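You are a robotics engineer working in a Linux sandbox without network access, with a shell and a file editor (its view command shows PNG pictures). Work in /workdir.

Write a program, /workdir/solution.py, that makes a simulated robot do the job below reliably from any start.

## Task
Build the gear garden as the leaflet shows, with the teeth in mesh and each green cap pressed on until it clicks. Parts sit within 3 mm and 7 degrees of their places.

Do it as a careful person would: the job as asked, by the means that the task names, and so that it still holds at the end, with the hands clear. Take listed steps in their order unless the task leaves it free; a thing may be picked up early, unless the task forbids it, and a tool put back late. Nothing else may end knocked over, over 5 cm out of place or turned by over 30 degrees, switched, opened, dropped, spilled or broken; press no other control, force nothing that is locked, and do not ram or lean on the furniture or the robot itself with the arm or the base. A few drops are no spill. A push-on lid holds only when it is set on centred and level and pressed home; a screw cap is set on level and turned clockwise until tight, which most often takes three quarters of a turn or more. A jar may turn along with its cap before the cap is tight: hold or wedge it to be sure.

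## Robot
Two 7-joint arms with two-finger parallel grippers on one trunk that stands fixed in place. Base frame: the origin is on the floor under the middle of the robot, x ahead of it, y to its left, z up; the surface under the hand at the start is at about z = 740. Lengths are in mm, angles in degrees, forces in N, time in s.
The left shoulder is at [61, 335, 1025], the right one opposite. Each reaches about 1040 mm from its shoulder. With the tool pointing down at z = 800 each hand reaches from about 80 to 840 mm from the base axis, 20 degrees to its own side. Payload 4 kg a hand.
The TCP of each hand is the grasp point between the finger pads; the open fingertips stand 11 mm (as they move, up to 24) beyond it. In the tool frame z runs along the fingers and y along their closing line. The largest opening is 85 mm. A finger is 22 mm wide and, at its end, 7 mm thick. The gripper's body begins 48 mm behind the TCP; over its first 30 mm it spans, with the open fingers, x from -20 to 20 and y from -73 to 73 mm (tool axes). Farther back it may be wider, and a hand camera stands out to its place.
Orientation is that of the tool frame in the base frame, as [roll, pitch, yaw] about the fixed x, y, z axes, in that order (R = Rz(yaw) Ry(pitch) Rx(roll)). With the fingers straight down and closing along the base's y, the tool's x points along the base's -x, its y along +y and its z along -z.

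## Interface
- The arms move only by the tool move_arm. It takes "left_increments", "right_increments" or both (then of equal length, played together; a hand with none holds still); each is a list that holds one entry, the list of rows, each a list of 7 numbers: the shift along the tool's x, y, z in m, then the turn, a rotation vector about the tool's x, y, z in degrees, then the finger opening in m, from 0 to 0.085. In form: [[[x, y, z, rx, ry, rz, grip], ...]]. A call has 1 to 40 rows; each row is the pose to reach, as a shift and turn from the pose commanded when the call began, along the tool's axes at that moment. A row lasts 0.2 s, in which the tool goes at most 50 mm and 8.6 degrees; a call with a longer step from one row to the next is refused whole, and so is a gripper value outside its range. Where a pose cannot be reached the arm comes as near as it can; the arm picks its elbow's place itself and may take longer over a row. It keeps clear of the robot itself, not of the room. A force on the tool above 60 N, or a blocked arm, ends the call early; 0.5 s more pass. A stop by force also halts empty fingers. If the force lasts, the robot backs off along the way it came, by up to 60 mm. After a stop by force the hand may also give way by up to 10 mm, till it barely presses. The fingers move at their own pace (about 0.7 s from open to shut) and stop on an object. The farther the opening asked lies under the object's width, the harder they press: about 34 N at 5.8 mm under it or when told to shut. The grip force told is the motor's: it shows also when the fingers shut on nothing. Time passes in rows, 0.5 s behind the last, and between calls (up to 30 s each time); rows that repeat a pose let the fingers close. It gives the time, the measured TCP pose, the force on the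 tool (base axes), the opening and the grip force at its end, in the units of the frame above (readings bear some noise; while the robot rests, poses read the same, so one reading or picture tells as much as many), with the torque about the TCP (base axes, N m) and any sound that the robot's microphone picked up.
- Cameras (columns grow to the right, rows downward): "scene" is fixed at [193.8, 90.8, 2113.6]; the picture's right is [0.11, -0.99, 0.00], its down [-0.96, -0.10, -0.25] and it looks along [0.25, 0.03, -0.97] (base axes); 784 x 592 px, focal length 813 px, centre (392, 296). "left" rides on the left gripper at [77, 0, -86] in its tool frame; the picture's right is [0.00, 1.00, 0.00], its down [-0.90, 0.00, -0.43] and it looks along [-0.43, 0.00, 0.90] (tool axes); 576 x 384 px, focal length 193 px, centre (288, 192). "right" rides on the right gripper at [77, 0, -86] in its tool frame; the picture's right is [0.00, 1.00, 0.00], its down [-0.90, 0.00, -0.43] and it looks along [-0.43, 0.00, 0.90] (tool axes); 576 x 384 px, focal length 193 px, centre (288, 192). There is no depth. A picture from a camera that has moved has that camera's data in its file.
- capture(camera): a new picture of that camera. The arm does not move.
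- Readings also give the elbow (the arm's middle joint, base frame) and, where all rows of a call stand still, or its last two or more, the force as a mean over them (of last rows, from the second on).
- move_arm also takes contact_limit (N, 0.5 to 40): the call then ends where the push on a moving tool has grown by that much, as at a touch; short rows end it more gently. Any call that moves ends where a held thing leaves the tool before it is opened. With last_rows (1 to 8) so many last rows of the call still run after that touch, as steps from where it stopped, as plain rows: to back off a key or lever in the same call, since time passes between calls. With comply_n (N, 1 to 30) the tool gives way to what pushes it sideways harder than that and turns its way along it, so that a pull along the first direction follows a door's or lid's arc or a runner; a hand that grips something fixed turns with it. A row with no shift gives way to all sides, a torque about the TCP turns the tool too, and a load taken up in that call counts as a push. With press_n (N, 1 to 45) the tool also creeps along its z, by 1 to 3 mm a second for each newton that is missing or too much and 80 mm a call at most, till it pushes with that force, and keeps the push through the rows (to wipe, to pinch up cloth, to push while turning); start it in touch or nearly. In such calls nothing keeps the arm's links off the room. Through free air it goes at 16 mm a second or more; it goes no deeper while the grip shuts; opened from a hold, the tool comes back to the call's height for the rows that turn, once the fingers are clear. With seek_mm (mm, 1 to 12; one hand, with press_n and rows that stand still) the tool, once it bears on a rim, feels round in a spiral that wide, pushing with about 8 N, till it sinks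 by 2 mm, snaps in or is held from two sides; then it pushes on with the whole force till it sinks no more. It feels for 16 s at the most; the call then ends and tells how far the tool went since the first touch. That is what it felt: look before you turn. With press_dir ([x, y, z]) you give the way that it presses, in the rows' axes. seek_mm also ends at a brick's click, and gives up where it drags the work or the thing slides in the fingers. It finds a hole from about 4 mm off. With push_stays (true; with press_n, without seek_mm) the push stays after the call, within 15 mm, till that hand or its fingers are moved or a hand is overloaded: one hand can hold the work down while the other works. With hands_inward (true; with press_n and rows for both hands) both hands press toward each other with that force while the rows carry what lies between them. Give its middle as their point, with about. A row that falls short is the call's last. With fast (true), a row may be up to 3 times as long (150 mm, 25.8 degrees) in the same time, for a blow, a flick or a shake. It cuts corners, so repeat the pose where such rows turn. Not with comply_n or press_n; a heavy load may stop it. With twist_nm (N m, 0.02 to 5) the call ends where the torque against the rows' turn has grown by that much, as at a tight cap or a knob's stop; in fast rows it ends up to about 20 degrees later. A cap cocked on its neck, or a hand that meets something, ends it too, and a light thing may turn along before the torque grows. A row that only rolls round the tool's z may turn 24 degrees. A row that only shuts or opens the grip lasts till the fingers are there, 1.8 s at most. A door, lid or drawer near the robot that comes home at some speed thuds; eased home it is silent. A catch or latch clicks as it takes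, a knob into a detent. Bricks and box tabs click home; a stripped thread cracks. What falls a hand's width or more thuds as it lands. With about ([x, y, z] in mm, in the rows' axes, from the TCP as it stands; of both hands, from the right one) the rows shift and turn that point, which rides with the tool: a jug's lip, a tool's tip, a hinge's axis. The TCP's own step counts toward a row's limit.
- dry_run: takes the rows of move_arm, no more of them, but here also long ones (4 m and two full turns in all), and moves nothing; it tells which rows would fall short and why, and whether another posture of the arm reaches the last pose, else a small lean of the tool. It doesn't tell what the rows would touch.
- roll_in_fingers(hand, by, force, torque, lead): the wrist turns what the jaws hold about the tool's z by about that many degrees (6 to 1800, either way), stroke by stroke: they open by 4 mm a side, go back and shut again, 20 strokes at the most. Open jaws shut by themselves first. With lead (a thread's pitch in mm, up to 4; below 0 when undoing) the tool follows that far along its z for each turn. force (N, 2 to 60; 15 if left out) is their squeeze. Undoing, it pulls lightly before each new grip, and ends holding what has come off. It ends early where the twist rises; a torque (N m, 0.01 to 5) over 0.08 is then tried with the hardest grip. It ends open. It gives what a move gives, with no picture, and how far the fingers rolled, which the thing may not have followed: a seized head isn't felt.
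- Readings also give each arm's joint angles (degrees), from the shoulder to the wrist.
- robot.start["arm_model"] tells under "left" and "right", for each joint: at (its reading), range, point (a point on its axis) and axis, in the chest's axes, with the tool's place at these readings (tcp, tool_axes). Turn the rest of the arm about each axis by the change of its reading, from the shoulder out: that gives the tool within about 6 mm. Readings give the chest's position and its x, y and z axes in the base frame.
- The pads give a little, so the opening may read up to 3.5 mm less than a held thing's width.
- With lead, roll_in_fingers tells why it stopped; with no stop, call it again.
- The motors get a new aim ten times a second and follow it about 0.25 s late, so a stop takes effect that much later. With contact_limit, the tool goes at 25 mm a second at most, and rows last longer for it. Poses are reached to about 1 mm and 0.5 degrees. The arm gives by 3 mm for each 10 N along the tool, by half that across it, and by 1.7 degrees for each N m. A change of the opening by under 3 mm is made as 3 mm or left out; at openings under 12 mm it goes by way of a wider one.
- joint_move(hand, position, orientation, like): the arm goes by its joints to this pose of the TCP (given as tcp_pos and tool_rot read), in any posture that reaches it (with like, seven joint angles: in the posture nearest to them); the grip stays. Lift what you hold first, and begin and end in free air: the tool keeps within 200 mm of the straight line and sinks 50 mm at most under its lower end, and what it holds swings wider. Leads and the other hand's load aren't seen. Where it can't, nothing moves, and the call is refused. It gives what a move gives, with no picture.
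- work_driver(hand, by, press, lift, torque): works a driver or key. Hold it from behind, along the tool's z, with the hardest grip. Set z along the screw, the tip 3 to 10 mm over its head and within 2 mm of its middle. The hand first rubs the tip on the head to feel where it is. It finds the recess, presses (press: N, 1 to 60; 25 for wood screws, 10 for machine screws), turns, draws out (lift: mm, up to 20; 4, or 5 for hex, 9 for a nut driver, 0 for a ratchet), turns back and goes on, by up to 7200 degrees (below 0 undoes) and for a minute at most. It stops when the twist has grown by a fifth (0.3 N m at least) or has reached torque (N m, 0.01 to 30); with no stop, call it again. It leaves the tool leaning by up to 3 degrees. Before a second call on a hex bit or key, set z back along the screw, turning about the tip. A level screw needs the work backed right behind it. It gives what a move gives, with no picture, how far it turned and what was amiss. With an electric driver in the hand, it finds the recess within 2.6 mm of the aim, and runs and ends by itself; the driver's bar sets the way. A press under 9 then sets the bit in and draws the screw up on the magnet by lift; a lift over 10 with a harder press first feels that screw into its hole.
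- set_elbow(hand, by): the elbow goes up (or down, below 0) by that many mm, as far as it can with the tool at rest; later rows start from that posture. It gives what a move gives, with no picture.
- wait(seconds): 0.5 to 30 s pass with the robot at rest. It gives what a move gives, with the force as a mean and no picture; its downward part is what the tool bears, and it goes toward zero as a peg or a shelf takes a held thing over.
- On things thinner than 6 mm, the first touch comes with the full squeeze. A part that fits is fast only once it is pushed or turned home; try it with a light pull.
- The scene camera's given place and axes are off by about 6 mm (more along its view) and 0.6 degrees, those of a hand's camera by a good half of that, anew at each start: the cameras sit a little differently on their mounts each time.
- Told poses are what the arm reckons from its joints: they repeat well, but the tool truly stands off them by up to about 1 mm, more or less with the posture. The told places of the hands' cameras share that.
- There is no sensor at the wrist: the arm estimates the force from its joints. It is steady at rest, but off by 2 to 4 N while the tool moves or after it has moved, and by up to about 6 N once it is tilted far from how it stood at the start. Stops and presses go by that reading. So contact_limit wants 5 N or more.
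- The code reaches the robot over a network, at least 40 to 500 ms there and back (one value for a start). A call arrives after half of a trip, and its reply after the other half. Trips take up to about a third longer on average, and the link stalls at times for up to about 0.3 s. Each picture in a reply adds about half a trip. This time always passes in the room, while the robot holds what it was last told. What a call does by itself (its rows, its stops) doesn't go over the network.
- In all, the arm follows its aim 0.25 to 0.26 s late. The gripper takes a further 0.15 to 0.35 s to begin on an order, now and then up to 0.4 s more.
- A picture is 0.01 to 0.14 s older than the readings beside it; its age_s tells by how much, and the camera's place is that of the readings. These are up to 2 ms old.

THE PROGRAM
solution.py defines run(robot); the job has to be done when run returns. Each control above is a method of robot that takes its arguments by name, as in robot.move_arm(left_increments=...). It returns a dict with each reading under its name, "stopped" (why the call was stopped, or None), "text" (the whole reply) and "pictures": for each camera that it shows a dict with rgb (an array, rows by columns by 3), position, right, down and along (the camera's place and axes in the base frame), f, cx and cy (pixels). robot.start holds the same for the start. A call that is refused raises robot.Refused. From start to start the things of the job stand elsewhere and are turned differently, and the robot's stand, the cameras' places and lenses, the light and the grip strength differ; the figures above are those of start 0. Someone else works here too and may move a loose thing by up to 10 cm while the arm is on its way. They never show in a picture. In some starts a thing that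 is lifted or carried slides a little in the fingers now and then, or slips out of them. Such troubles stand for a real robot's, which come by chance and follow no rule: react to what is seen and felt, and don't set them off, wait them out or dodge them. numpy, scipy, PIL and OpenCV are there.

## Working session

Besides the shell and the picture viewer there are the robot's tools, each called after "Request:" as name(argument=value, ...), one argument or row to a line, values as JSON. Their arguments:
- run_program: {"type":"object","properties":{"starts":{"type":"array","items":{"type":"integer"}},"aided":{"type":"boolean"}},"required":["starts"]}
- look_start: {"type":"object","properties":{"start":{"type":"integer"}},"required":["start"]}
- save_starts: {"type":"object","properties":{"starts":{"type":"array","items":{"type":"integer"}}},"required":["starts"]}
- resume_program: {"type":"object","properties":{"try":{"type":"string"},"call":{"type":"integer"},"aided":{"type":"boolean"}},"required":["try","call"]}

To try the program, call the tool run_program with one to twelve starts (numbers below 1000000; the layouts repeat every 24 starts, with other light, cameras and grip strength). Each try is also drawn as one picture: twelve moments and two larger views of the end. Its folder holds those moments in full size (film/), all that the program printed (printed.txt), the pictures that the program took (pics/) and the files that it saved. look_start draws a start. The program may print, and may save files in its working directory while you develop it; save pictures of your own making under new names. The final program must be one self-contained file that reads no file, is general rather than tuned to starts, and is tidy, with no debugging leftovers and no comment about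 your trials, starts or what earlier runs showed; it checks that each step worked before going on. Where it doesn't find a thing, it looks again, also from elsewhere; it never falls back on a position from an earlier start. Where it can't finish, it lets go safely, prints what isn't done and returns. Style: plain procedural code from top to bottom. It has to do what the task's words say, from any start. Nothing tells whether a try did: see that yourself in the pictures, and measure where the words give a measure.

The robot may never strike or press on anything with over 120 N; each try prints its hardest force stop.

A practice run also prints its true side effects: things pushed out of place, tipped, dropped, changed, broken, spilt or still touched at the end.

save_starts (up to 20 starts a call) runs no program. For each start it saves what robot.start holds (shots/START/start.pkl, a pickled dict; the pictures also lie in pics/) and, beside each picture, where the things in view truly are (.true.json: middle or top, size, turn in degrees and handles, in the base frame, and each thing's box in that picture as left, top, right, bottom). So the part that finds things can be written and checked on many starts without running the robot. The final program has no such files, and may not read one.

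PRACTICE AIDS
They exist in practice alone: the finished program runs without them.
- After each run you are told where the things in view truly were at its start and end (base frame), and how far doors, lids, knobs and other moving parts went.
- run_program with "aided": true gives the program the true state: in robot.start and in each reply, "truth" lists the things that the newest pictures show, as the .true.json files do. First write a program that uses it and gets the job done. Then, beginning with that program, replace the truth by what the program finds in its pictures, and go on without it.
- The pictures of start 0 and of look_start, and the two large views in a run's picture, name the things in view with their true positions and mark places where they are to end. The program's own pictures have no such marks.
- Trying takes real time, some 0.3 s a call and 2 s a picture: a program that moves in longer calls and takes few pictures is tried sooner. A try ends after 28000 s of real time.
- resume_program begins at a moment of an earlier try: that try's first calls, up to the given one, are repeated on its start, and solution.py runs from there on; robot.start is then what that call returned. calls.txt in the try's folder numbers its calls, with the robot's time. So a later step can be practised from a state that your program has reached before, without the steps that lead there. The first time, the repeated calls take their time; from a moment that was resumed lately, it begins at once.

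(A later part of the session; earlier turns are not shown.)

View /workdir/runs/040_start148/film.png

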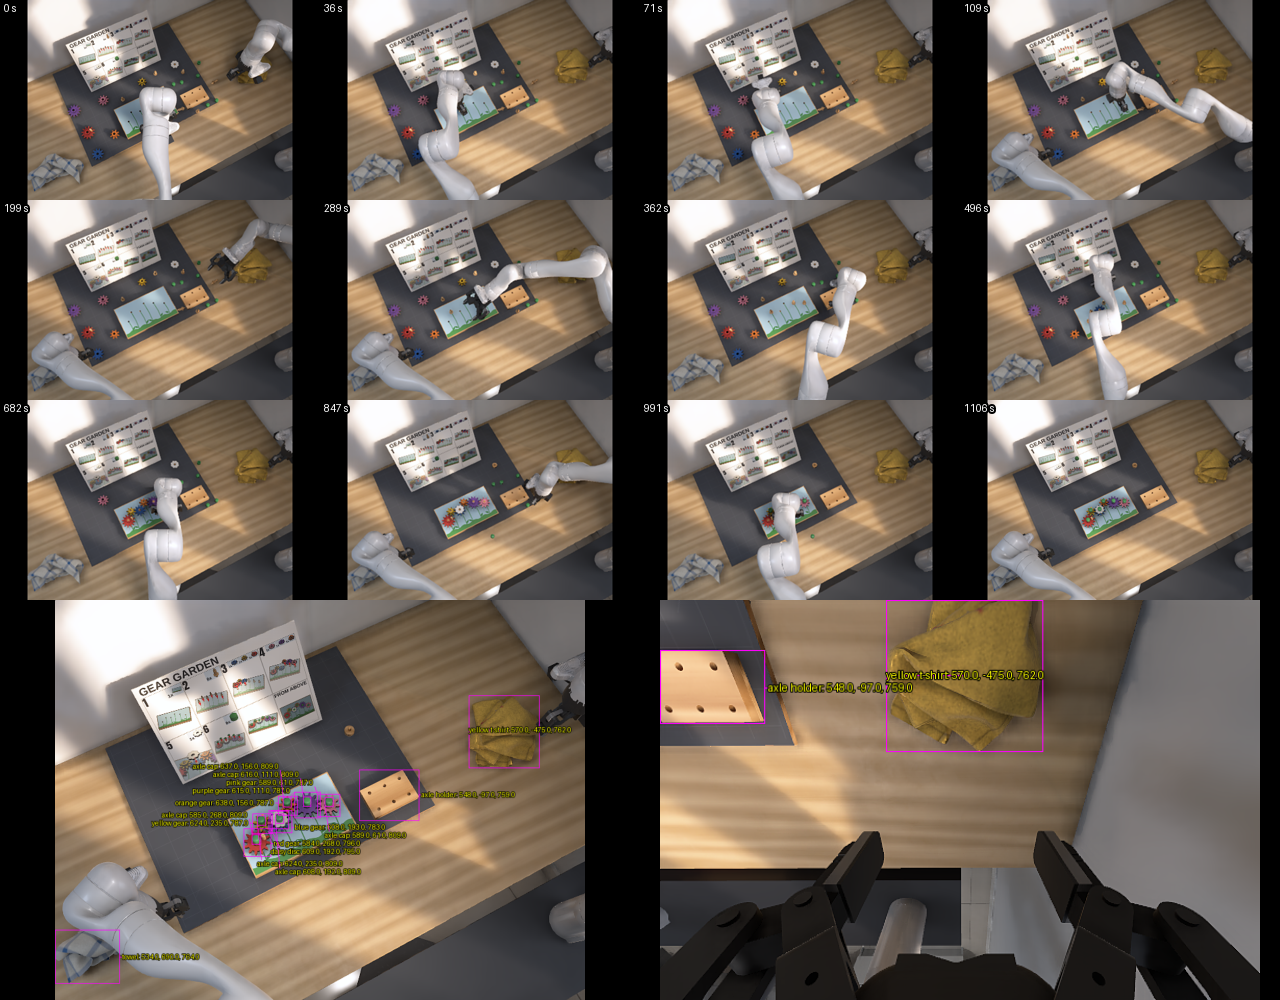

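```bash
cd /workdir; wc -l src/*.py; cat mk.sh; cat src/a_head.py
```

```text
   163 src/a_head.py
   195 src/b_motion.py
    85 src/c_camera.py
   116 src/d_board.py
   158 src/e_shapes.py
    72 src/f_fit.py
   323 src/g_find.py
   322 src/h_plan.py
   382 src/i_look.py
   413 src/j_work.py
  2229 total
#!/bin/sh
cd /workdir; cat src/*.py $1 > solution.py; python -m py_compile solution.py && rm -rf __pycache__
"""Builds the gear garden: six axles, six gears in mesh, the daisy and six caps.

Lengths are in mm and angles in degrees. A pose is a pair (position, rotation matrix).
A part's own frame has its origin in the middle of its foot and z along its axis.
"""
from collections import Counter
from functools import cache
from itertools import product

import cv2
import numpy as np
from scipy import ndimage
from scipy.optimize import least_squares
from scipy.spatial.transform import Rotation

HANDS = ("left", "right")
UP = np.array([0.0, 0.0, 1.0])

# The robot.
UPPER_ARM, FOREARM, WRIST_TO_TCP = 420.7, 314.5, 309.0
CAMERA_AT = np.array([77.0, 0.0, -86.0])
CAMERA_AXES = np.array([[0.0, -0.9027, -0.4303], [1.0, 0.0, 0.0], [0.0, -0.4303, 0.9027]])
TOOL_DOWN = np.diag([-1.0, 1.0, -1.0])
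# How far the arm's aim sinks under the tool for each newton that it presses with.
ARM_GIVE = 0.7
# Three edges of an open finger's pad that the hand camera sees against the background (tool axes).
PAD_EDGES = np.array([[[9.3, 43.8, 10], [9.3, 47.5, 10]], [[8, 42.36, 10], [-6, 42.36, 10]],
                      [[-10.5, 42.63, 5], [-10.5, 42.63, -20]]])
# A finger as three blocks: half width, thickness, and from how far behind its tip to how far.
FINGER_BLOCKS = ((11, 8, 0, 10), (12, 13, 10, 24), (14, 18, 24, 37))
# Corners of the boxes round the gripper's body, its base, the camera and the wrist (tool axes).
HAND_BOXES = (((-20, -73, -78), (20, 73, -48)), ((-38, -38, -130), (38, 38, -78)), ((-50, -30, -130), (70, 30, -90)),
              ((68, -16, -124), (104, 16, -79)), ((-48, -45, -165), (70, 45, -130)), ((-48, -48, -300), (48, 48, -165)))

# The kit. Holes are given from the board's middle; x runs from the grass to the sky.
BOARD_SIZE, GRASS_LENGTH = (160.0, 280.0), 272.0
BOARD_HEIGHT, MAT_HEIGHT, RACK_HEIGHT = 22.0, 9.0, 21.0
HOLES = np.array([[-10.0, 103.05], [28.95, 70.1], [13.1, 26.9], [42.65, -8.3], [21.15, -54.45], [-5.1, -103.75]])
HOLE_RADIUS = 4.0
RACK_HOLES = np.array(list(product((-25.0, 25.0), (-45.0, 0.0, 45.0))))
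LEAFLET_HEIGHT, LEAFLET_LEAN = 260.0, 15.0
GEAR_ON_HOLE = ("red", "yellow", "blue", "orange", "purple", "pink")
TEETH = dict(red=12, yellow=8, blue=10, orange=8, purple=12, pink=10, daisy=8)
MODULE, GEAR_BODY, HUB_RADIUS, BORE_RADIUS = 5.0, 12.0, 12.0, 6.0
TOOTH_FLANK = np.array([[-6.0, 2.9], [-3.0, 3.45], [0.0, 3.2], [2.0, 2.4], [4.0, 1.3]])
KNOB_AT, KNOB_RADIUS, KNOB_TOP = 20.0, 4.5, 42.0
PETAL_AT, PETAL_RADIUS = 15.2, 7.45
PEG_LENGTH, COLLAR_RADIUS, COLLAR_TOP, SHAFT_TOP = 13.0, 10.0, 17.0, 42.0
HEIGHT = dict(axle=50.0, cap=17.0, daisy=8.0, red=24.0, yellow=24.0, blue=16.0, orange=24.0, purple=24.0, pink=24.0)
# Radius and height along the outside of the turned parts, from the middle of the foot to the middle of the top.
PROFILE = dict(
    axle=np.array([[0, 0], [3.2, 0], [3.9, 0.8], [3.9, PEG_LENGTH], [COLLAR_RADIUS, PEG_LENGTH],
                   [COLLAR_RADIUS, COLLAR_TOP], [5.9, COLLAR_TOP], [5.9, 40.5], [4.5, SHAFT_TOP], [3, SHAFT_TOP],
                   [3, 49], [2, 50], [0, 50]]),
    cap=np.array([[0, 0], [10, 0], [10, 13], [9.3, 15], [7.5, 16.2], [0, 17]]))
PAINT = dict(axle=(180, 145, 110), cap=(80, 150, 102), daisy=(232, 236, 240), red=(190, 72, 70), yellow=(218, 183, 65),
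             blue=(67, 117, 197), orange=(243, 149, 76), purple=(113, 81, 166), pink=(233, 157, 192), mat=(78, 83, 94))
BUILDING_ORDER = ("axle",) * 6 + ("blue", "yellow", "red", "orange", "purple", "pink", "daisy") + ("cap",) * 6
SEAT_LEVEL = dict(axle=-PEG_LENGTH, daisy=20.0, cap=30.5, **dict.fromkeys(GEAR_ON_HOLE, 4.0))
# How a part is held: its width there, the opening to ask for, and the stretch of its axis that the pads may cover.
HOLD = dict(dict.fromkeys(GEAR_ON_HOLE, (21.0, 15.0, 2.5, 12.0)), daisy=(40.8, 37.5, 0.0, 8.0),
            axle=(11.8, 0.0, 19.5, 41.0), cap=(20.0, 0.0, 0.5, 13.5))
# A gear may crack if squeezed across, so it is pinched by two teeth, with the pads this far from its axis.
PINCH_AT = dict(red=26.3, yellow=14.3, blue=20.5, orange=14.3, purple=26.3, pink=20.5)
# If the fingers close farther than this, the card is giving way, and other teeth have to be taken.
LEAST_PINCH = dict(red=20.2, yellow=18.2, blue=19.8, orange=18.2, purple=20.2, pink=19.8)
MOST_LEAN = dict(dict.fromkeys(TEETH, 45.0), axle=72.0, cap=56.0)
LYING_TILT = dict(axle=100.0, cap=90.0)
# A cap rests on its foot, its side, its rounded shoulder or its top.
CAP_RESTS, SELF_RIGHTING_TILT = (0, 90, 118, 180), 16.0
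# The share of a part's outline that the pictures have to show for it to count as seen.
ENOUGH = dict(dict.fromkeys(GEAR_ON_HOLE, 0.35), daisy=0.45, cap=0.45, axle=0.35)
# How far over its seat a part stops at the least when it misses.
LEAST_MISS = dict(dict.fromkeys(GEAR_ON_HOLE, 10.0), axle=PEG_LENGTH, daisy=8.0, cap=6.5)
# How far over its seat a gear is last looked at, just clear of the axle's tip.
GEAR_OVER_TIP = 36.0
# What to try after a miss: shifts along and across the finger pads or, on a neighbour's teeth, turns in teeth.
SHIFTS = ((1.5, 0), (-1.5, 0), (0.75, 1.3), (-0.75, -1.3), (0.75, -1.3), (-0.75, 1.3), (3, 0), (-3, 0),
          (4.5, 0), (-4.5, 0), (2.25, 1.3), (-2.25, -1.3), (2.25, -1.3), (-2.25, 1.3), (0, 2.6), (0, -2.6))
TOOTH_TURNS = (0.12, -0.12, 0.25, -0.25, 0.38, -0.38)
TOUCH = 5.5
MOST_TRIES = 12
PRESSING_FORCES = (10.0, 16.0, 22.0, 28.0, 34.0, 40.0, 45.0)
NAMES = dict({name: name + " gear" for name in GEAR_ON_HOLE}, axle="axle", cap="cap", daisy="daisy")

# Camera side, lean and camera height for the pictures that set a hand camera right.
CALIBRATION_POSES = ((0, 10, 190), (65, 0, 165), (125, 0, 165), (60, 25, 175), (0, -15, 150), (-60, 25, 175),
                     (-65, 0, 165), (-125, 0, 165))
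# The camera's height for a first survey of the table; shifts and heights for further ones.
SURVEY_HEIGHT, FURTHER_SURVEYS = 215.0, ((50, 195.0), (0, 170.0), (25, 240.0), (75, 170.0), (-25, 195.0), (0, 215.0))
TABLE_HEIGHT, TRAVEL_HEIGHT, WORK_AREA_HALF_WIDTH = 740.0, 88.0, 480.0
MAP_CORNER, MAP_SIZE = np.array([100.0, -700.0]), (1000, 1600)

state = {}


class Trouble(Exception):
    """A step went wrong; the hands have to be freed and the scene looked at again."""


SETBACKS = (Trouble, ValueError, LookupError, StopIteration, cv2.error)


# ---------------------------------------------------------------- geometry

def unit(v):
    v = np.asarray(v, float)
    return v / np.maximum(np.linalg.norm(v, axis=-1, keepdims=True), 1e-9)


def turn(vector):
    return Rotation.from_rotvec(np.asarray(vector, float), degrees=True).as_matrix()


def turn_vector(matrix):
    return Rotation.from_matrix(matrix).as_rotvec(degrees=True)


def wrap(angle, period=360.0):
    return (angle + period / 2) % period - period / 2


def heading(v):
    return float(np.degrees(np.arctan2(v[1], v[0])))


def level(angle):
    return np.array([np.cos(np.radians(angle)), np.sin(np.radians(angle)), 0.0])


def angle_between(a, b):
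    return float(np.degrees(np.arccos(np.clip(np.dot(unit(a), unit(b)), -1, 1))))


def swing(a, b):
    """The shortest rotation vector that takes direction a to direction b."""
    axis = np.cross(a, b)
    if np.linalg.norm(axis) < 1e-9:
        axis = np.cross(a, [0.36, 0.48, 0.8])
    return unit(axis) * angle_between(a, b)


def compose(a, b):
    return a[0] + a[1] @ b[0], a[1] @ b[1]


def invert(a):
    return -a[1].T @ a[0], a[1].T


def raised(pose, by):
    return pose[0] + by * UP, pose[1]


def tool_axes(side, lean=0.0):
    """Tool axes with the camera towards that heading; a positive lean lifts the camera."""
    return turn(UP * (side - 180)) @ turn([0, lean, 0]) @ TOOL_DOWN


def camera_side(axes):
    return heading(np.cross(UP, axes[:, 1]))
```

```bash
cd /workdir; cat src/b_motion.py
```

```text
# ---------------------------------------------------------------- arms

def tip_depth(gap):
    """How far the fingertips stand beyond the TCP at that opening."""
    return float(np.interp(gap, [0, 12, 24, 40, 55, 70, 85], [24.2, 24.5, 24.2, 22.8, 20.0, 16.2, 11.1]))


def arm_lines(hand, poses):
    """The lines from the shoulder to the wrist and to the elbow, for one pose or many, with the elbow up."""
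    wrist = poses[0] - WRIST_TO_TCP * poses[1][..., 2] - state[hand]["shoulder"]
    along = unit(wrist)
    span = np.clip(np.linalg.norm(wrist, axis=-1, keepdims=True), 200.0, UPPER_ARM + FOREARM - 1)
    ahead = (UPPER_ARM ** 2 - FOREARM ** 2 + span ** 2) / (2 * span)
    return wrist, ahead * along + np.sqrt(UPPER_ARM ** 2 - ahead ** 2) * unit(UP - along[..., 2:] * along)


def with_offsets(hand, pose, offsets):
    """Where the tool gets from a pose with nine small offsets: turns of the arm's first six joints and a shift."""
    wrist, elbow = arm_lines(hand, pose)
    hinge, forearm = np.cross(UP, wrist), wrist - elbow
    turns = unit([UP, hinge, elbow, hinge, forearm, np.cross(forearm, pose[1][:, 2])]) * offsets[:6, None]
    levers = pose[0] - state[hand]["shoulder"] - np.array([0 * UP] * 3 + [elbow, wrist, wrist])
    return pose[0] + np.radians(np.cross(turns, levers).sum(0)) + offsets[6:], turn(turns.sum(0)) @ pose[1]


def told(hand):
    """The tool's pose as the arm reckons it from its joints."""
    reply = state["reply"]
    return (np.array(reply[hand + "_tcp_pos"], float),
            Rotation.from_euler("xyz", reply[hand + "_tool_rot"], degrees=True).as_matrix())


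def measured(hand):
    return with_offsets(hand, told(hand), state[hand]["offsets"])


def gap_of(hand):
    return float(state["reply"][hand + "_finger_gap"])


def squeeze_of(hand):
    return float(state["reply"][hand + "_gripper_force"])


def begin(robot):
    state.clear()
    state.update(robot=robot, reply=robot.start, parts=[], lost_at=[], blocks=[], rack_holes=[], busy="left", heard="",
                 at_work=None, failures=[], surveys=0)
    for hand in HANDS:
        chest = np.array(robot.start["chest position"], float)
        state[hand] = dict(aim=told(hand), trust=1, grip=85.0, shunned=[], load=None, side=1.0 if hand == "left" else -1.0,
                           mount=np.zeros(6), offsets=np.zeros(9), gains=np.ones(3),
                           shoulder=chest + robot.start["arm_model"][hand]["point"][1])


def posture(hand, poses):
    """Reach, wrist bend and wrist twist that the arm needs for one pose or many."""
    wrist, elbow = arm_lines(hand, poses)
    across, aside, ahead = (np.sum(unit(wrist - elbow) * axis, -1) for axis in np.moveaxis(poses[1], -1, 0))
    return np.linalg.norm(wrist, axis=-1), np.degrees(np.arccos(np.clip(ahead, -1, 1))), np.degrees(np.arctan2(-aside, across))


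def strain(hand, poses):
    """Zero for an easy pose, above one for a pose that the arm should not be asked for."""
    reach, bend, twist = posture(hand, poses)
    other, wrist = HANDS[hand == "left"], poses[0] - WRIST_TO_TCP * poses[1][..., 2]
    from_hand = np.minimum(*(np.linalg.norm((point - rest_pose(other)[0])[..., :2], axis=-1) for point in (poses[0], wrist)))
    from_shoulder = np.linalg.norm(wrist - state[other]["shoulder"], axis=-1)
    return np.max([0 * reach, (reach - 690) / 32, (400 - reach) / 90, (bend - 95) / 17, (45 - bend) / 33,
                   (abs(twist) - 105) / 60, (300 - from_hand) / 80, (280 - from_shoulder) / 100], 0)


def path_between(hand, start, twist, goal, step, turn_step):
    """Poses along a straight line; the tool turns the way round that the wrist allows."""
    tilts, yaws = [], []
    for pose in (start, goal):
        tilts.append(swing(-UP, pose[1][:, 2]))
        yaws.append(heading((turn(-tilts[-1]) @ pose[1])[:, 0]))
    shoulder = state[hand]["shoulder"]
    sweep = wrap(heading(goal[0] - shoulder) - heading(start[0] - shoulder))
    yaw = wrap(yaws[1] - yaws[0])
    if abs(yaw) > 25:
        expected = twist - posture(hand, goal)[2] + sweep
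        yaw = expected + wrap(yaw - expected)
    tilt = tilts[1] - tilts[0]
    count = int(np.ceil(max(1e-3, np.linalg.norm(goal[0] - start[0]) / step,
                            np.hypot(np.linalg.norm(tilt), yaw) / turn_step)))
    poses = [(start[0] + t * (goal[0] - start[0]),
              turn(tilts[0] + t * tilt) @ turn(UP * (yaws[0] + t * yaw - 180)) @ TOOL_DOWN)
             for t in np.arange(1, count + 1) / count]
    return poses, twist + sweep - yaw


def path_through(hand, goals, step, turn_step):
    start = state[hand]["aim"]
    twist = state[hand]["side"] * state["reply"][hand + "_joint angles"][6]
    poses = []
    for goal in goals:
        leg, twist = path_between(hand, start, twist, goal, step, turn_step)
        poses += leg
        start = goal
    return poses


def rows_for(hand, poses):
    """The poses as rows of move_arm; a turn goes on past half a circle instead of jumping back."""
    (origin, axes), *poses = (with_offsets(hand, pose, -state[hand]["offsets"]) for pose in [state[hand]["aim"], *poses])
    rows, before = [], np.zeros(3)
    for position, turned in poses:
        vector = turn_vector(axes.T @ turned)
        before = min(vector, vector - 360 * unit(vector), key=lambda option: np.linalg.norm(option - before))
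        rows.append([float(v) for v in (*(axes.T @ (position - origin) / 1000), *before, state[hand]["grip"] / 1000)])
    return [rows]


def send(hand, poses, free, **options):
    """One call of move_arm, keeping track of the pose that the arm is aiming at."""
    arm = state[hand]
    try:
        reply = state["reply"] = state["robot"].move_arm(**{hand + "_increments": rows_for(hand, poses)}, **options)
    except state["robot"].Refused as refusal:
        raise Trouble("a move was refused: %s" % refusal)
    state["heard"] += " ".join(line for line in reply["text"].splitlines() if line.startswith("heard"))
    aim, now = poses[-1], measured(hand)
    if reply["stopped"] or "press_n" in options or "comply_n" in options:
        arm["aim"], arm["trust"] = now, 0
    elif free and (arm["trust"] == 0 or np.linalg.norm(now[0] - aim[0]) < 2.5):
        arm["trust"] = min(arm["trust"] + 1, 3)
        share = 1 / arm["trust"]
        arm["aim"] = aim[0] + share * (now[0] - aim[0]), turn(share * turn_vector(now[1] @ aim[1].T)) @ aim[1]
    else:
        arm["aim"] = aim
    return reply


def move(hand, *goals, grip=None, step=45.0, turn_step=8.0):
    """Moves through free air and checks that the hand has arrived."""
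    if grip is not None:
        state[hand]["grip"] = float(np.clip(grip, 0, 85))
    poses = path_through(hand, goals, step, turn_step) + [goals[-1]]
    for first in range(0, len(poses), 40):
        reply = send(hand, poses[first:first + 40], first + 40 >= len(poses))
        if reply["stopped"]:
            raise Trouble("the %s hand was stopped: %s" % (hand, reply["stopped"]))
    for _ in range(2):
        if np.linalg.norm(measured(hand)[0] - goals[-1][0]) < 2:
            return
        state[hand].update(aim=measured(hand), trust=0)
        send(hand, path_through(hand, goals[-1:], step, turn_step) + [goals[-1]], True)
    if np.linalg.norm(measured(hand)[0] - goals[-1][0]) > 3:
        raise Trouble("the %s hand fell short of its goal" % hand)


def can_follow(hand, poses):
    """Asks the robot whether the arm could go through these poses."""
    poses = poses[::-int(np.ceil(len(poses) / 40))][::-1]
    try:
        reply = state["robot"].dry_run(**{hand + "_increments": rows_for(hand, poses)})
    except state["robot"].Refused:
        return False
    return "would fall short" not in reply["text"]


def lower(hand, pose, step=2.5, by_way_of=()):
    """Goes to a pose unless the hand touches something first. Gives how far above the pose it ended."""
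    poses = path_through(hand, [*by_way_of, pose], step, 4.0) + [pose]
    for first in range(0, len(poses), 40):
        if send(hand, poses[first:first + 40], False, contact_limit=TOUCH)["stopped"]:
            break
    return measured(hand)[0][2] - pose[0][2]


def set_grip(hand, gap):
    state[hand]["grip"] = float(np.clip(gap, 0, 85))
    return send(hand, [state[hand]["aim"]] * 3, False)


def rest_pose(hand):
    return state[hand]["shoulder"] + [400, 155 * state[hand]["side"] + 30, -25], tool_axes(0)


def reset_posture(hand):
    """Takes an empty hand to its resting pose by the joints, so that the elbow ends up on top."""
    position, axes = rest_pose(hand)
    angles = Rotation.from_matrix(axes).as_euler("xyz", degrees=True)
    try:
        state["reply"] = state["robot"].joint_move(
            hand=hand, position=[float(v) for v in position], orientation=[float(v) for v in angles],
            like=[0.0, 10.0, 0.0, 110.0, 0.0, 60.0, 0.0])
    except state["robot"].Refused:
        return False
    state[hand].update(aim=measured(hand), trust=0)
    return not state["reply"]["stopped"]
```

```bash
cd /workdir; cat src/h_plan.py
```

```text
# ---------------------------------------------------------------- choosing how to move a part

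def box_points(low, high, pitch):
    ticks = [np.linspace(a, b, int(np.ceil((b - a) / pitch)) + 1) for a, b in zip(low, high)]
    points = np.stack(np.meshgrid(*ticks), -1).reshape(-1, 3)
    return points[np.any((points == low) | (points == high), 1)]


@cache
def hand_points(closed, opened):
    """Points on the fingers as they sweep between two openings and, wider apart, on the rest of the hand."""
    tip, half = tip_depth(closed), opened / 2
    finger = np.concatenate([box_points((-width, closed / 2, tip - back), (width, half + thickness, tip - front), 2.5)
                             for width, thickness, front, back in FINGER_BLOCKS])
    links = [((-20, -min(half + thickness, 73), tip - back), (20, min(half + thickness, 73), tip - front))
             for thickness, front, back in ((28, 37, 46), (38, 46, 72))]
    body = np.concatenate([box_points(low, high, 8.0) for low, high in (*links, *HAND_BOXES)])
    return np.concatenate([finger, finger * [1, -1, 1]]), body


def widened(heights, by):
    shape = cv2.MORPH_ELLIPSE if by < 10 else cv2.MORPH_RECT
    return cv2.dilate(heights, cv2.getStructuringElement(shape, (2 * by + 1, 2 * by + 1)))


def distance_from(taken):
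    return cv2.distanceTransform((~taken).astype(np.uint8), cv2.DIST_L2, 5)


def room_without(parts, at_a_pinch=False):
    """For the fingers and for the rest of the hand: levels to stay above, each with the cost of going under it."""
    heights = height_map(without=parts)
    fingers = [(0, -1, np.inf), (1, 0.8, 5)] if at_a_pinch else [(1, 0.8, np.inf)]
    body = [(5, 1, np.inf), (8, 3, 5)] if at_a_pinch else [(8, 3, np.inf)]
    return [[(widened(heights, by) + over, cost) for by, over, cost in margins]
            for margins in (fingers + [(3, 0.8, 2), (5, 2.5, 0.6)], body + [(10, 8, 1), (14, 14, 0.6)])]


def is_clear(pose):
    """Whether a hand in this pose keeps well off the tall things."""
    points = pose[0] + hand_points(0.0, 85.0)[1] @ pose[1].T
    return "tall" not in state or bool(np.all(points[:, 2] > state["tall"][map_cells(points)]))


def crowding(pose, closed, opened, room):
    total = 0.0
    for points, levels in zip(hand_points(closed, opened), room):
        points = pose[0] + points @ pose[1].T
        points = points[points[:, 2] < state["table"] + LEAFLET_HEIGHT]
        cells = map_cells(points)
        for heights, cost in levels[::-1]:
            if np.all(points[:, 2] > heights[cells]):
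                break
            total += cost
        if total == np.inf:
            break
    return total


def side_grasp(kind, pitch, aside, margin):
    """The tool pose at that angle to a part's axis that has the most of the axis between the pads, and how much that is.

    The fingers' corners stay the margin away from the end that the part stands on."""
    width, _, low, high = HOLD[kind]
    axes, corner = tool_axes(0, pitch), 11 * abs(np.sin(np.radians(pitch))) + margin
    if abs(pitch) < 85 or kind == "axle":
        levels = np.arange(low + corner * (0.8 if kind == "daisy" else 1), high + 12, 0.5)
    else:
        levels = np.arange(HEIGHT[kind] - corner * (abs(pitch) > 95), -5, -0.5)
    tips = levels[:, None] * UP + [aside, 0, 0]
    on_pad = (np.arange(low + 0.25, high, 0.5)[:, None] * UP - tips[:, None]) @ axes
    grip = np.clip(np.minimum(11 - abs(on_pad[..., 0]), -on_pad[..., 2]) / 3, 0, 1).sum(1) / 2
    return (tips[grip > grip.max() - 0.01].mean(0) - tip_depth(width) * axes[:, 2], axes), grip.max()


def makeshift_grasps(kind):
    """Ways to take a part from an awkward spot: the daisy slantwise, a cap by its ends, an axle by collar, tip or peg."""
    ways, anywhere = [], (0, 3, -3, 6, -6)
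    for side in (1, -1):
        for pitch in (15, 22, 30, 38) * (kind == "daisy"):
            axes, width = tool_axes(0, side * pitch), HOLD[kind][0]
            yield 5 + pitch / 8, pitch, (axes @ [11 * side, 0, -tip_depth(width)] + [-9 * side, 0, 1.5], axes), width
        if kind == "cap":
            ways.append((90, turn([90 * side, 0, 0]) @ TOOL_DOWN, HEIGHT[kind] / 2, HEIGHT[kind], anywhere))
        if kind == "axle":
            ways += [(pitch, tool_axes(0, side * pitch), height, width, asides) for pitches, height, width, asides in (
                (range(75, 146, 10), COLLAR_TOP - 2, 2 * COLLAR_RADIUS, anywhere),
                (range(75, 106, 10), 46.5, 6.0, [8.5 * side]), (range(85, 126, 10), 6.0, 7.8, [-8.5 * side])) for pitch in pitches]
    for pitch, axes, height, width, asides in ways:
        for depth, aside in product((7, 4.5, 2.5), asides):
            pose = UP * height + axes @ [aside, 0, depth - tip_depth(width)], axes
            yield 4 + abs(aside) / 6 + 10 / depth, pitch, pose, width


def tooth_grasp(kind, pitch, side, margin):
    """The tool pose that pinches the two teeth beside a gear's x axis; a positive pitch leans the hand over the gear."""
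    width, _, low, high = HOLD[kind]
    lean = turn([0, -pitch, 0])
    tip = 11 * lean[:, 0] + UP * (low + margin + 22 * max(-lean[2, 0], 0))
    tip[0] += PINCH_AT[kind] + (high - low - margin) * max(np.tan(np.radians(pitch)), 0)
    return tip + tip_depth(width) * lean[:, 2], lean @ tool_axes(side)


@cache
def grasps(kind):
    """Ways to hold a part, the cheapest first: cost, angle to its axis, tool pose in its frame, width between the pads."""
    if kind in PINCH_AT:
        return sorted(((1 + max(pitch / 10, -pitch / 4) + margin + 3 * (side == 0), abs(pitch),
                        tooth_grasp(kind, pitch, side, margin), HOLD[kind][0])
                       for pitch, side, margin in product(range(-20, 26, 5), (0, 180), (0, 2))), key=lambda grasp: grasp[0])
    limit, found = dict(axle=100, cap=180, daisy=10)[kind], []
    for pitch, aside in product(range(-limit, limit + 1, 5), np.arange(-7.5, 7.6, 1.5) if kind in PROFILE else [0.0]):
        if kind == "axle":
            margins = (0, 6, 12) if abs(pitch) > 85 else (0,)
        else:
            margins = (0, 2, 4) if kind == "daisy" else (2.5, 0.5) if 30 < abs(pitch) < 85 else (3, 1)
        for rank, margin in enumerate(margins):
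            pose, grip = side_grasp(kind, pitch, aside, margin)
            if grip > (5.5 if kind == "axle" else 3.2):
                cost = abs(pitch) / (40 if kind in PROFILE else 15) + 12 / grip + abs(aside) / 12 + 1.2 * rank
                found.append((cost, abs(pitch), pose, HOLD[kind][0]))
    return sorted(found + list(makeshift_grasps(kind)), key=lambda grasp: grasp[0])


def spins(angles):
    return Rotation.from_euler("z", np.reshape(angles, (-1, 1)), degrees=True).as_matrix()


@cache
def grasp_spins(kind):
    """The turns about its axis from which a part may be taken: with two teeth to a side, away from the knob, or any."""
    if kind in PROFILE:
        return spins(np.arange(0, 360, 10))
    gaps = (np.arange(TEETH[kind]) + 0.5) * 360 / TEETH[kind]
    return spins(gaps[abs(gaps - 180) < 110] if kind == "red" else gaps)


def squared_up(kind, pose):
    """A turned part's pose with its y axis level; the spin about its own axis means nothing."""
    if kind not in PROFILE:
        return pose
    return pose[0], turn(UP * heading(pose[1][:, 2])) @ turn([0, tilt_of(pose), 0])


def pose_costs(hand, poses, lift):
    """How awkward it is for the arm to come down to each of these poses from that much higher."""
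    effort = np.maximum(strain(hand, poses), strain(hand, raised(poses, lift)))
    lean = np.degrees(np.arccos(np.clip(-poses[1][:, 2, 2], -1, 1)))
    roll = np.degrees(np.arcsin(np.clip(abs(poses[1][:, 2, 1]), 0, 1)))
    change = np.sqrt(np.maximum(3 - np.sum(poses[1] * state[hand]["aim"][1], (1, 2)), 0))
    costs = 2.5 * effort ** 2 + lean / 50 + roll / 5 + abs(posture(hand, poses)[2]) / 400 + change / 6
    for position, axes in state[hand]["shunned"]:
        costs += 4 * ((np.linalg.norm(poses[0] - position, axis=1) < 30) & (np.sum(poses[1] * axes, (1, 2)) > 2.8))
    return np.where((effort < 1) & (lean < 72) & (roll < 17), costs, np.inf)


def best_pose(hand, kind, targets, turns, grasp, width, room, limit=np.inf):
    """The cheapest tool pose that holds a part at one of the targets, turned about its axis in one of the ways.

    Gives its cost, the pose, the opening that clears the part and the target's number; or None."""
    axes = np.concatenate([target[1] @ turns for target in targets])
    poses = compose((np.repeat([target[0] for target in targets], len(turns), 0), axes), grasp)
    bottom = min(min(target[0][2], centre_of(kind, target)[2] - 10) for target in targets)
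    costs = pose_costs(hand, poses, state["table"] + TRAVEL_HEIGHT - bottom)
    best = None
    for i in np.argsort(costs):
        pose = poses[0][i], poses[1][i]
        for play, most_roll, extra in ((5.0, 0.3, 0.0), (3.2, 0.15, 1.0), (1.8, 0.05, 3.0)):
            if costs[i] + extra < limit and abs(pose[1][2, 1]) < most_roll:
                cost = costs[i] + extra + crowding(pose, width, width + 2 * play, room)
                if cost < limit and is_clear(pose):
                    best, limit = dict(cost=cost, pose=pose, opening=width + 2 * play, target=i // len(turns)), cost
    return best


def best_place(hand, kind, goal, grasp, width, room, limit=np.inf):
    """A goal has poses, which are given in the board's frame, and the turns that a part may have in them."""
    targets = [compose(state["board"], pose) for pose in goal["poses"]]
    return best_pose(hand, kind, targets, goal["turns"], grasp, width, room, limit)


def failures_at(place, hands=HANDS):
    """How often work has gone wrong with a part at this place."""
    return sum(hand in hands and np.linalg.norm(place - where) < 15 for hand, where in state["failures"])


def best_plan(kind, pose, goal, room, picks, limit=np.inf):
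    """The best hand and grasp for taking a part from its pose to the goal, or None. `picks` remembers the grasps tried."""
    pose, best = squared_up(kind, pose), None
    tilt, tilt_after = tilt_of(pose), tilt_of(goal["poses"][0])
    for hand in HANDS:
        extra = 0.4 * (hand != state["busy"]) + min(1.5 * failures_at(centre_of(kind, pose), [hand]), 4)
        for number, (cost, pitch, grasp, width) in enumerate(grasps(kind)):
            cost += extra
            if cost >= limit:
                break
            if abs(pitch - tilt) > MOST_LEAN[kind] or abs(pitch - tilt_after) > MOST_LEAN[kind]:
                continue
            if (hand, number) not in picks:
                picks[hand, number] = best_pose(hand, kind, [pose], grasp_spins(kind), grasp, width, room)
            pick = picks[hand, number]
            if pick and cost + pick["cost"] < limit:
                held = compose(invert(pose), pick["pose"])
                place = best_place(hand, kind, goal, held, width, room, limit - cost - pick["cost"])
                if place:
                    limit = cost + pick["cost"] + place["cost"]
                    best = dict(cost=limit, hand=hand, goal=goal, width=width, grasp=held, pick=pick, place=place)
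    return best


def seated(kind):
    return [part for part in state["parts"] if part["kind"] == kind and part["hole"] is not None]


def loose(kind):
    return [part for part in state["parts"] if part["kind"] == kind and part["hole"] is None]


def meshing_yaw(kind):
    """The turn on the board at which a gear's teeth fall between those of its neighbour; None for the first gear."""
    hole = GEAR_ON_HOLE.index(kind)
    for other in (part for name in GEAR_ON_HOLE for part in seated(name) if abs(part["hole"] - hole) == 1):
        line = heading(HOLES[hole] - HOLES[other["hole"]])
        phase = wrap(heading(state["board"][1].T @ other["pose"][1][:, 0]) - line, 360 / TEETH[other["kind"]])
        return line + 180 + (180 - phase * TEETH[other["kind"]]) / TEETH[kind]
    return None


def seat_pose(kind, hole, yaw=0.0):
    return np.array([*HOLES[hole], SEAT_LEVEL[kind]]), turn(UP * yaw)


def seat_goal(kind):
    """The places on the board that are still open to this kind of part."""
    holes = range(len(HOLES)) if kind in PROFILE else [GEAR_ON_HOLE.index("blue" if kind == "daisy" else kind)]
    holes = [hole for hole in holes if all(part["hole"] != hole for part in seated(kind))]
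    yaw = meshing_yaw(kind) if kind in GEAR_ON_HOLE else None
    return dict(holes=holes, poses=[seat_pose(kind, hole, yaw or 0.0) for hole in holes],
                turns=spins(np.arange(0, 360, 10 if yaw is None else 360 / TEETH[kind])))


def free_spots(part):
    """Level places on the mat or the table with the most room round them."""
    heights = height_map(without=[part])
    table, middle = state["table"], state["board"][0]
    ground = height_map(with_parts=False)
    free = distance_from((heights > ground + 1) | (ground > table + MAT_HEIGHT + 1))
    radius = radius_of(part["kind"]) + 22
    even = widened(ground, int(radius)) + widened(-ground, int(radius)) < 1
    points = grid_points(middle[:2] - [215, 350], middle[:2] + [150, 350], 0, 5.0).reshape(-1, 3)
    points[:, 2] = ground[map_cells(points)]
    points = points[even[map_cells(points)] & (free[map_cells(points)] > radius)]
    merit = np.minimum(free[map_cells(points)], 95) - np.linalg.norm(points - part["pose"][0], axis=1) / 15
    spots = []
    for point in points[np.argsort(-merit)]:
        if len(spots) < 5 and all(np.linalg.norm(point - spot) > 70 for spot in spots):
            spots.append(point)
    return spots


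def spot_goal(kind, spots, tilt, yaws=(0,)):
    """Ways to set a part down on the free spots, on its foot or on its side."""
    poses = []
    for spot in spots:
        for yaw in yaws:
            axes = turn(UP * yaw) @ turn([0, tilt, 0])
            rest = -np.min((surface(kind) - UP * HEIGHT[kind] / 2) @ axes[2])
            poses.append(compose(invert(state["board"]), pose_about(kind, spot + UP * rest, axes)))
    return dict(holes=None, poses=poses, turns=spins(np.arange(0, 360, 180 if tilt == SELF_RIGHTING_TILT else 10)))


def plan_by_stages(part, room, picks):
    """A plan that sets the part down on a free spot, so that it can be taken better from there."""
    kind, spots = part["kind"], free_spots(part)
    if not spots:
        return None
    toppled_cap = kind == "cap" and tilt_of(part["pose"]) > 30
    standing = spot_goal(kind, spots, SELF_RIGHTING_TILT, range(0, 360, 20)) if toppled_cap else spot_goal(kind, spots, 0)
    plan = best_plan(kind, part["pose"], standing, room, picks)
    if kind not in PROFILE or plan and (tilt_of(part["pose"]) < 30 or toppled_cap and plan["cost"] < 13):
        return plan
    onward, plans = seat_goal(kind) if kind == "axle" else standing, []
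    for spot in spots:
        for yaw in range(0, 360, 30):
            lying = spot_goal(kind, [spot], LYING_TILT[kind], [yaw])
            first = best_plan(kind, part["pose"], lying, room, picks)
            then = first and best_plan(kind, compose(state["board"], lying["poses"][0]), onward, room, {}, 12)
            if then:
                plans.append((first["cost"] + then["cost"], first))
        if plans:
            return min(plans, key=lambda entry: entry[0])[1]
    return plan


def loose_neighbours(part, within):
    """The other loose parts near a part, the nearest first."""
    others = [other for other in state["parts"] if other is not part and other["hole"] is None]
    others = [other for other in others if np.linalg.norm(middle_of(other) - middle_of(part)) < within]
    return sorted(others, key=lambda other: np.linalg.norm(middle_of(other) - middle_of(part)))


def in_the_way_of(part):
    """The other loose parts that leave less than a finger's room round a part."""
    return [other for other in loose_neighbours(part, 100)
            if np.linalg.norm(points_on(part, 37)[:, None, :2] - points_on(other, 37)[:, :2], axis=-1).min() < 27]


def covers_seat(part, kind):
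    """Whether a loose part lies where one of that kind is to go."""
    seats = hole_places(state["board"])[seat_goal(kind)["holes"], :2]
    return bool(np.any(np.linalg.norm(points_on(part, 37)[:, None, :2] - seats, axis=-1) < radius_of(kind) + 3))


def plan_for(part, clearing):
    """How to bring a part to its seat or, failing a good way to do that, a stage nearer to it; or just out of the way."""
    kind, room, picks, direct = part["kind"], room_without([part]), {}, None
    if not clearing and (kind != "cap" or tilt_of(part["pose"]) < 30):
        direct = best_plan(kind, part["pose"], seat_goal(kind), room, picks)
    plan = direct if direct and direct["cost"] < 13 else plan_by_stages(part, room, picks) or direct
    return plan and dict(plan, part=part, clearing=clearing)
```

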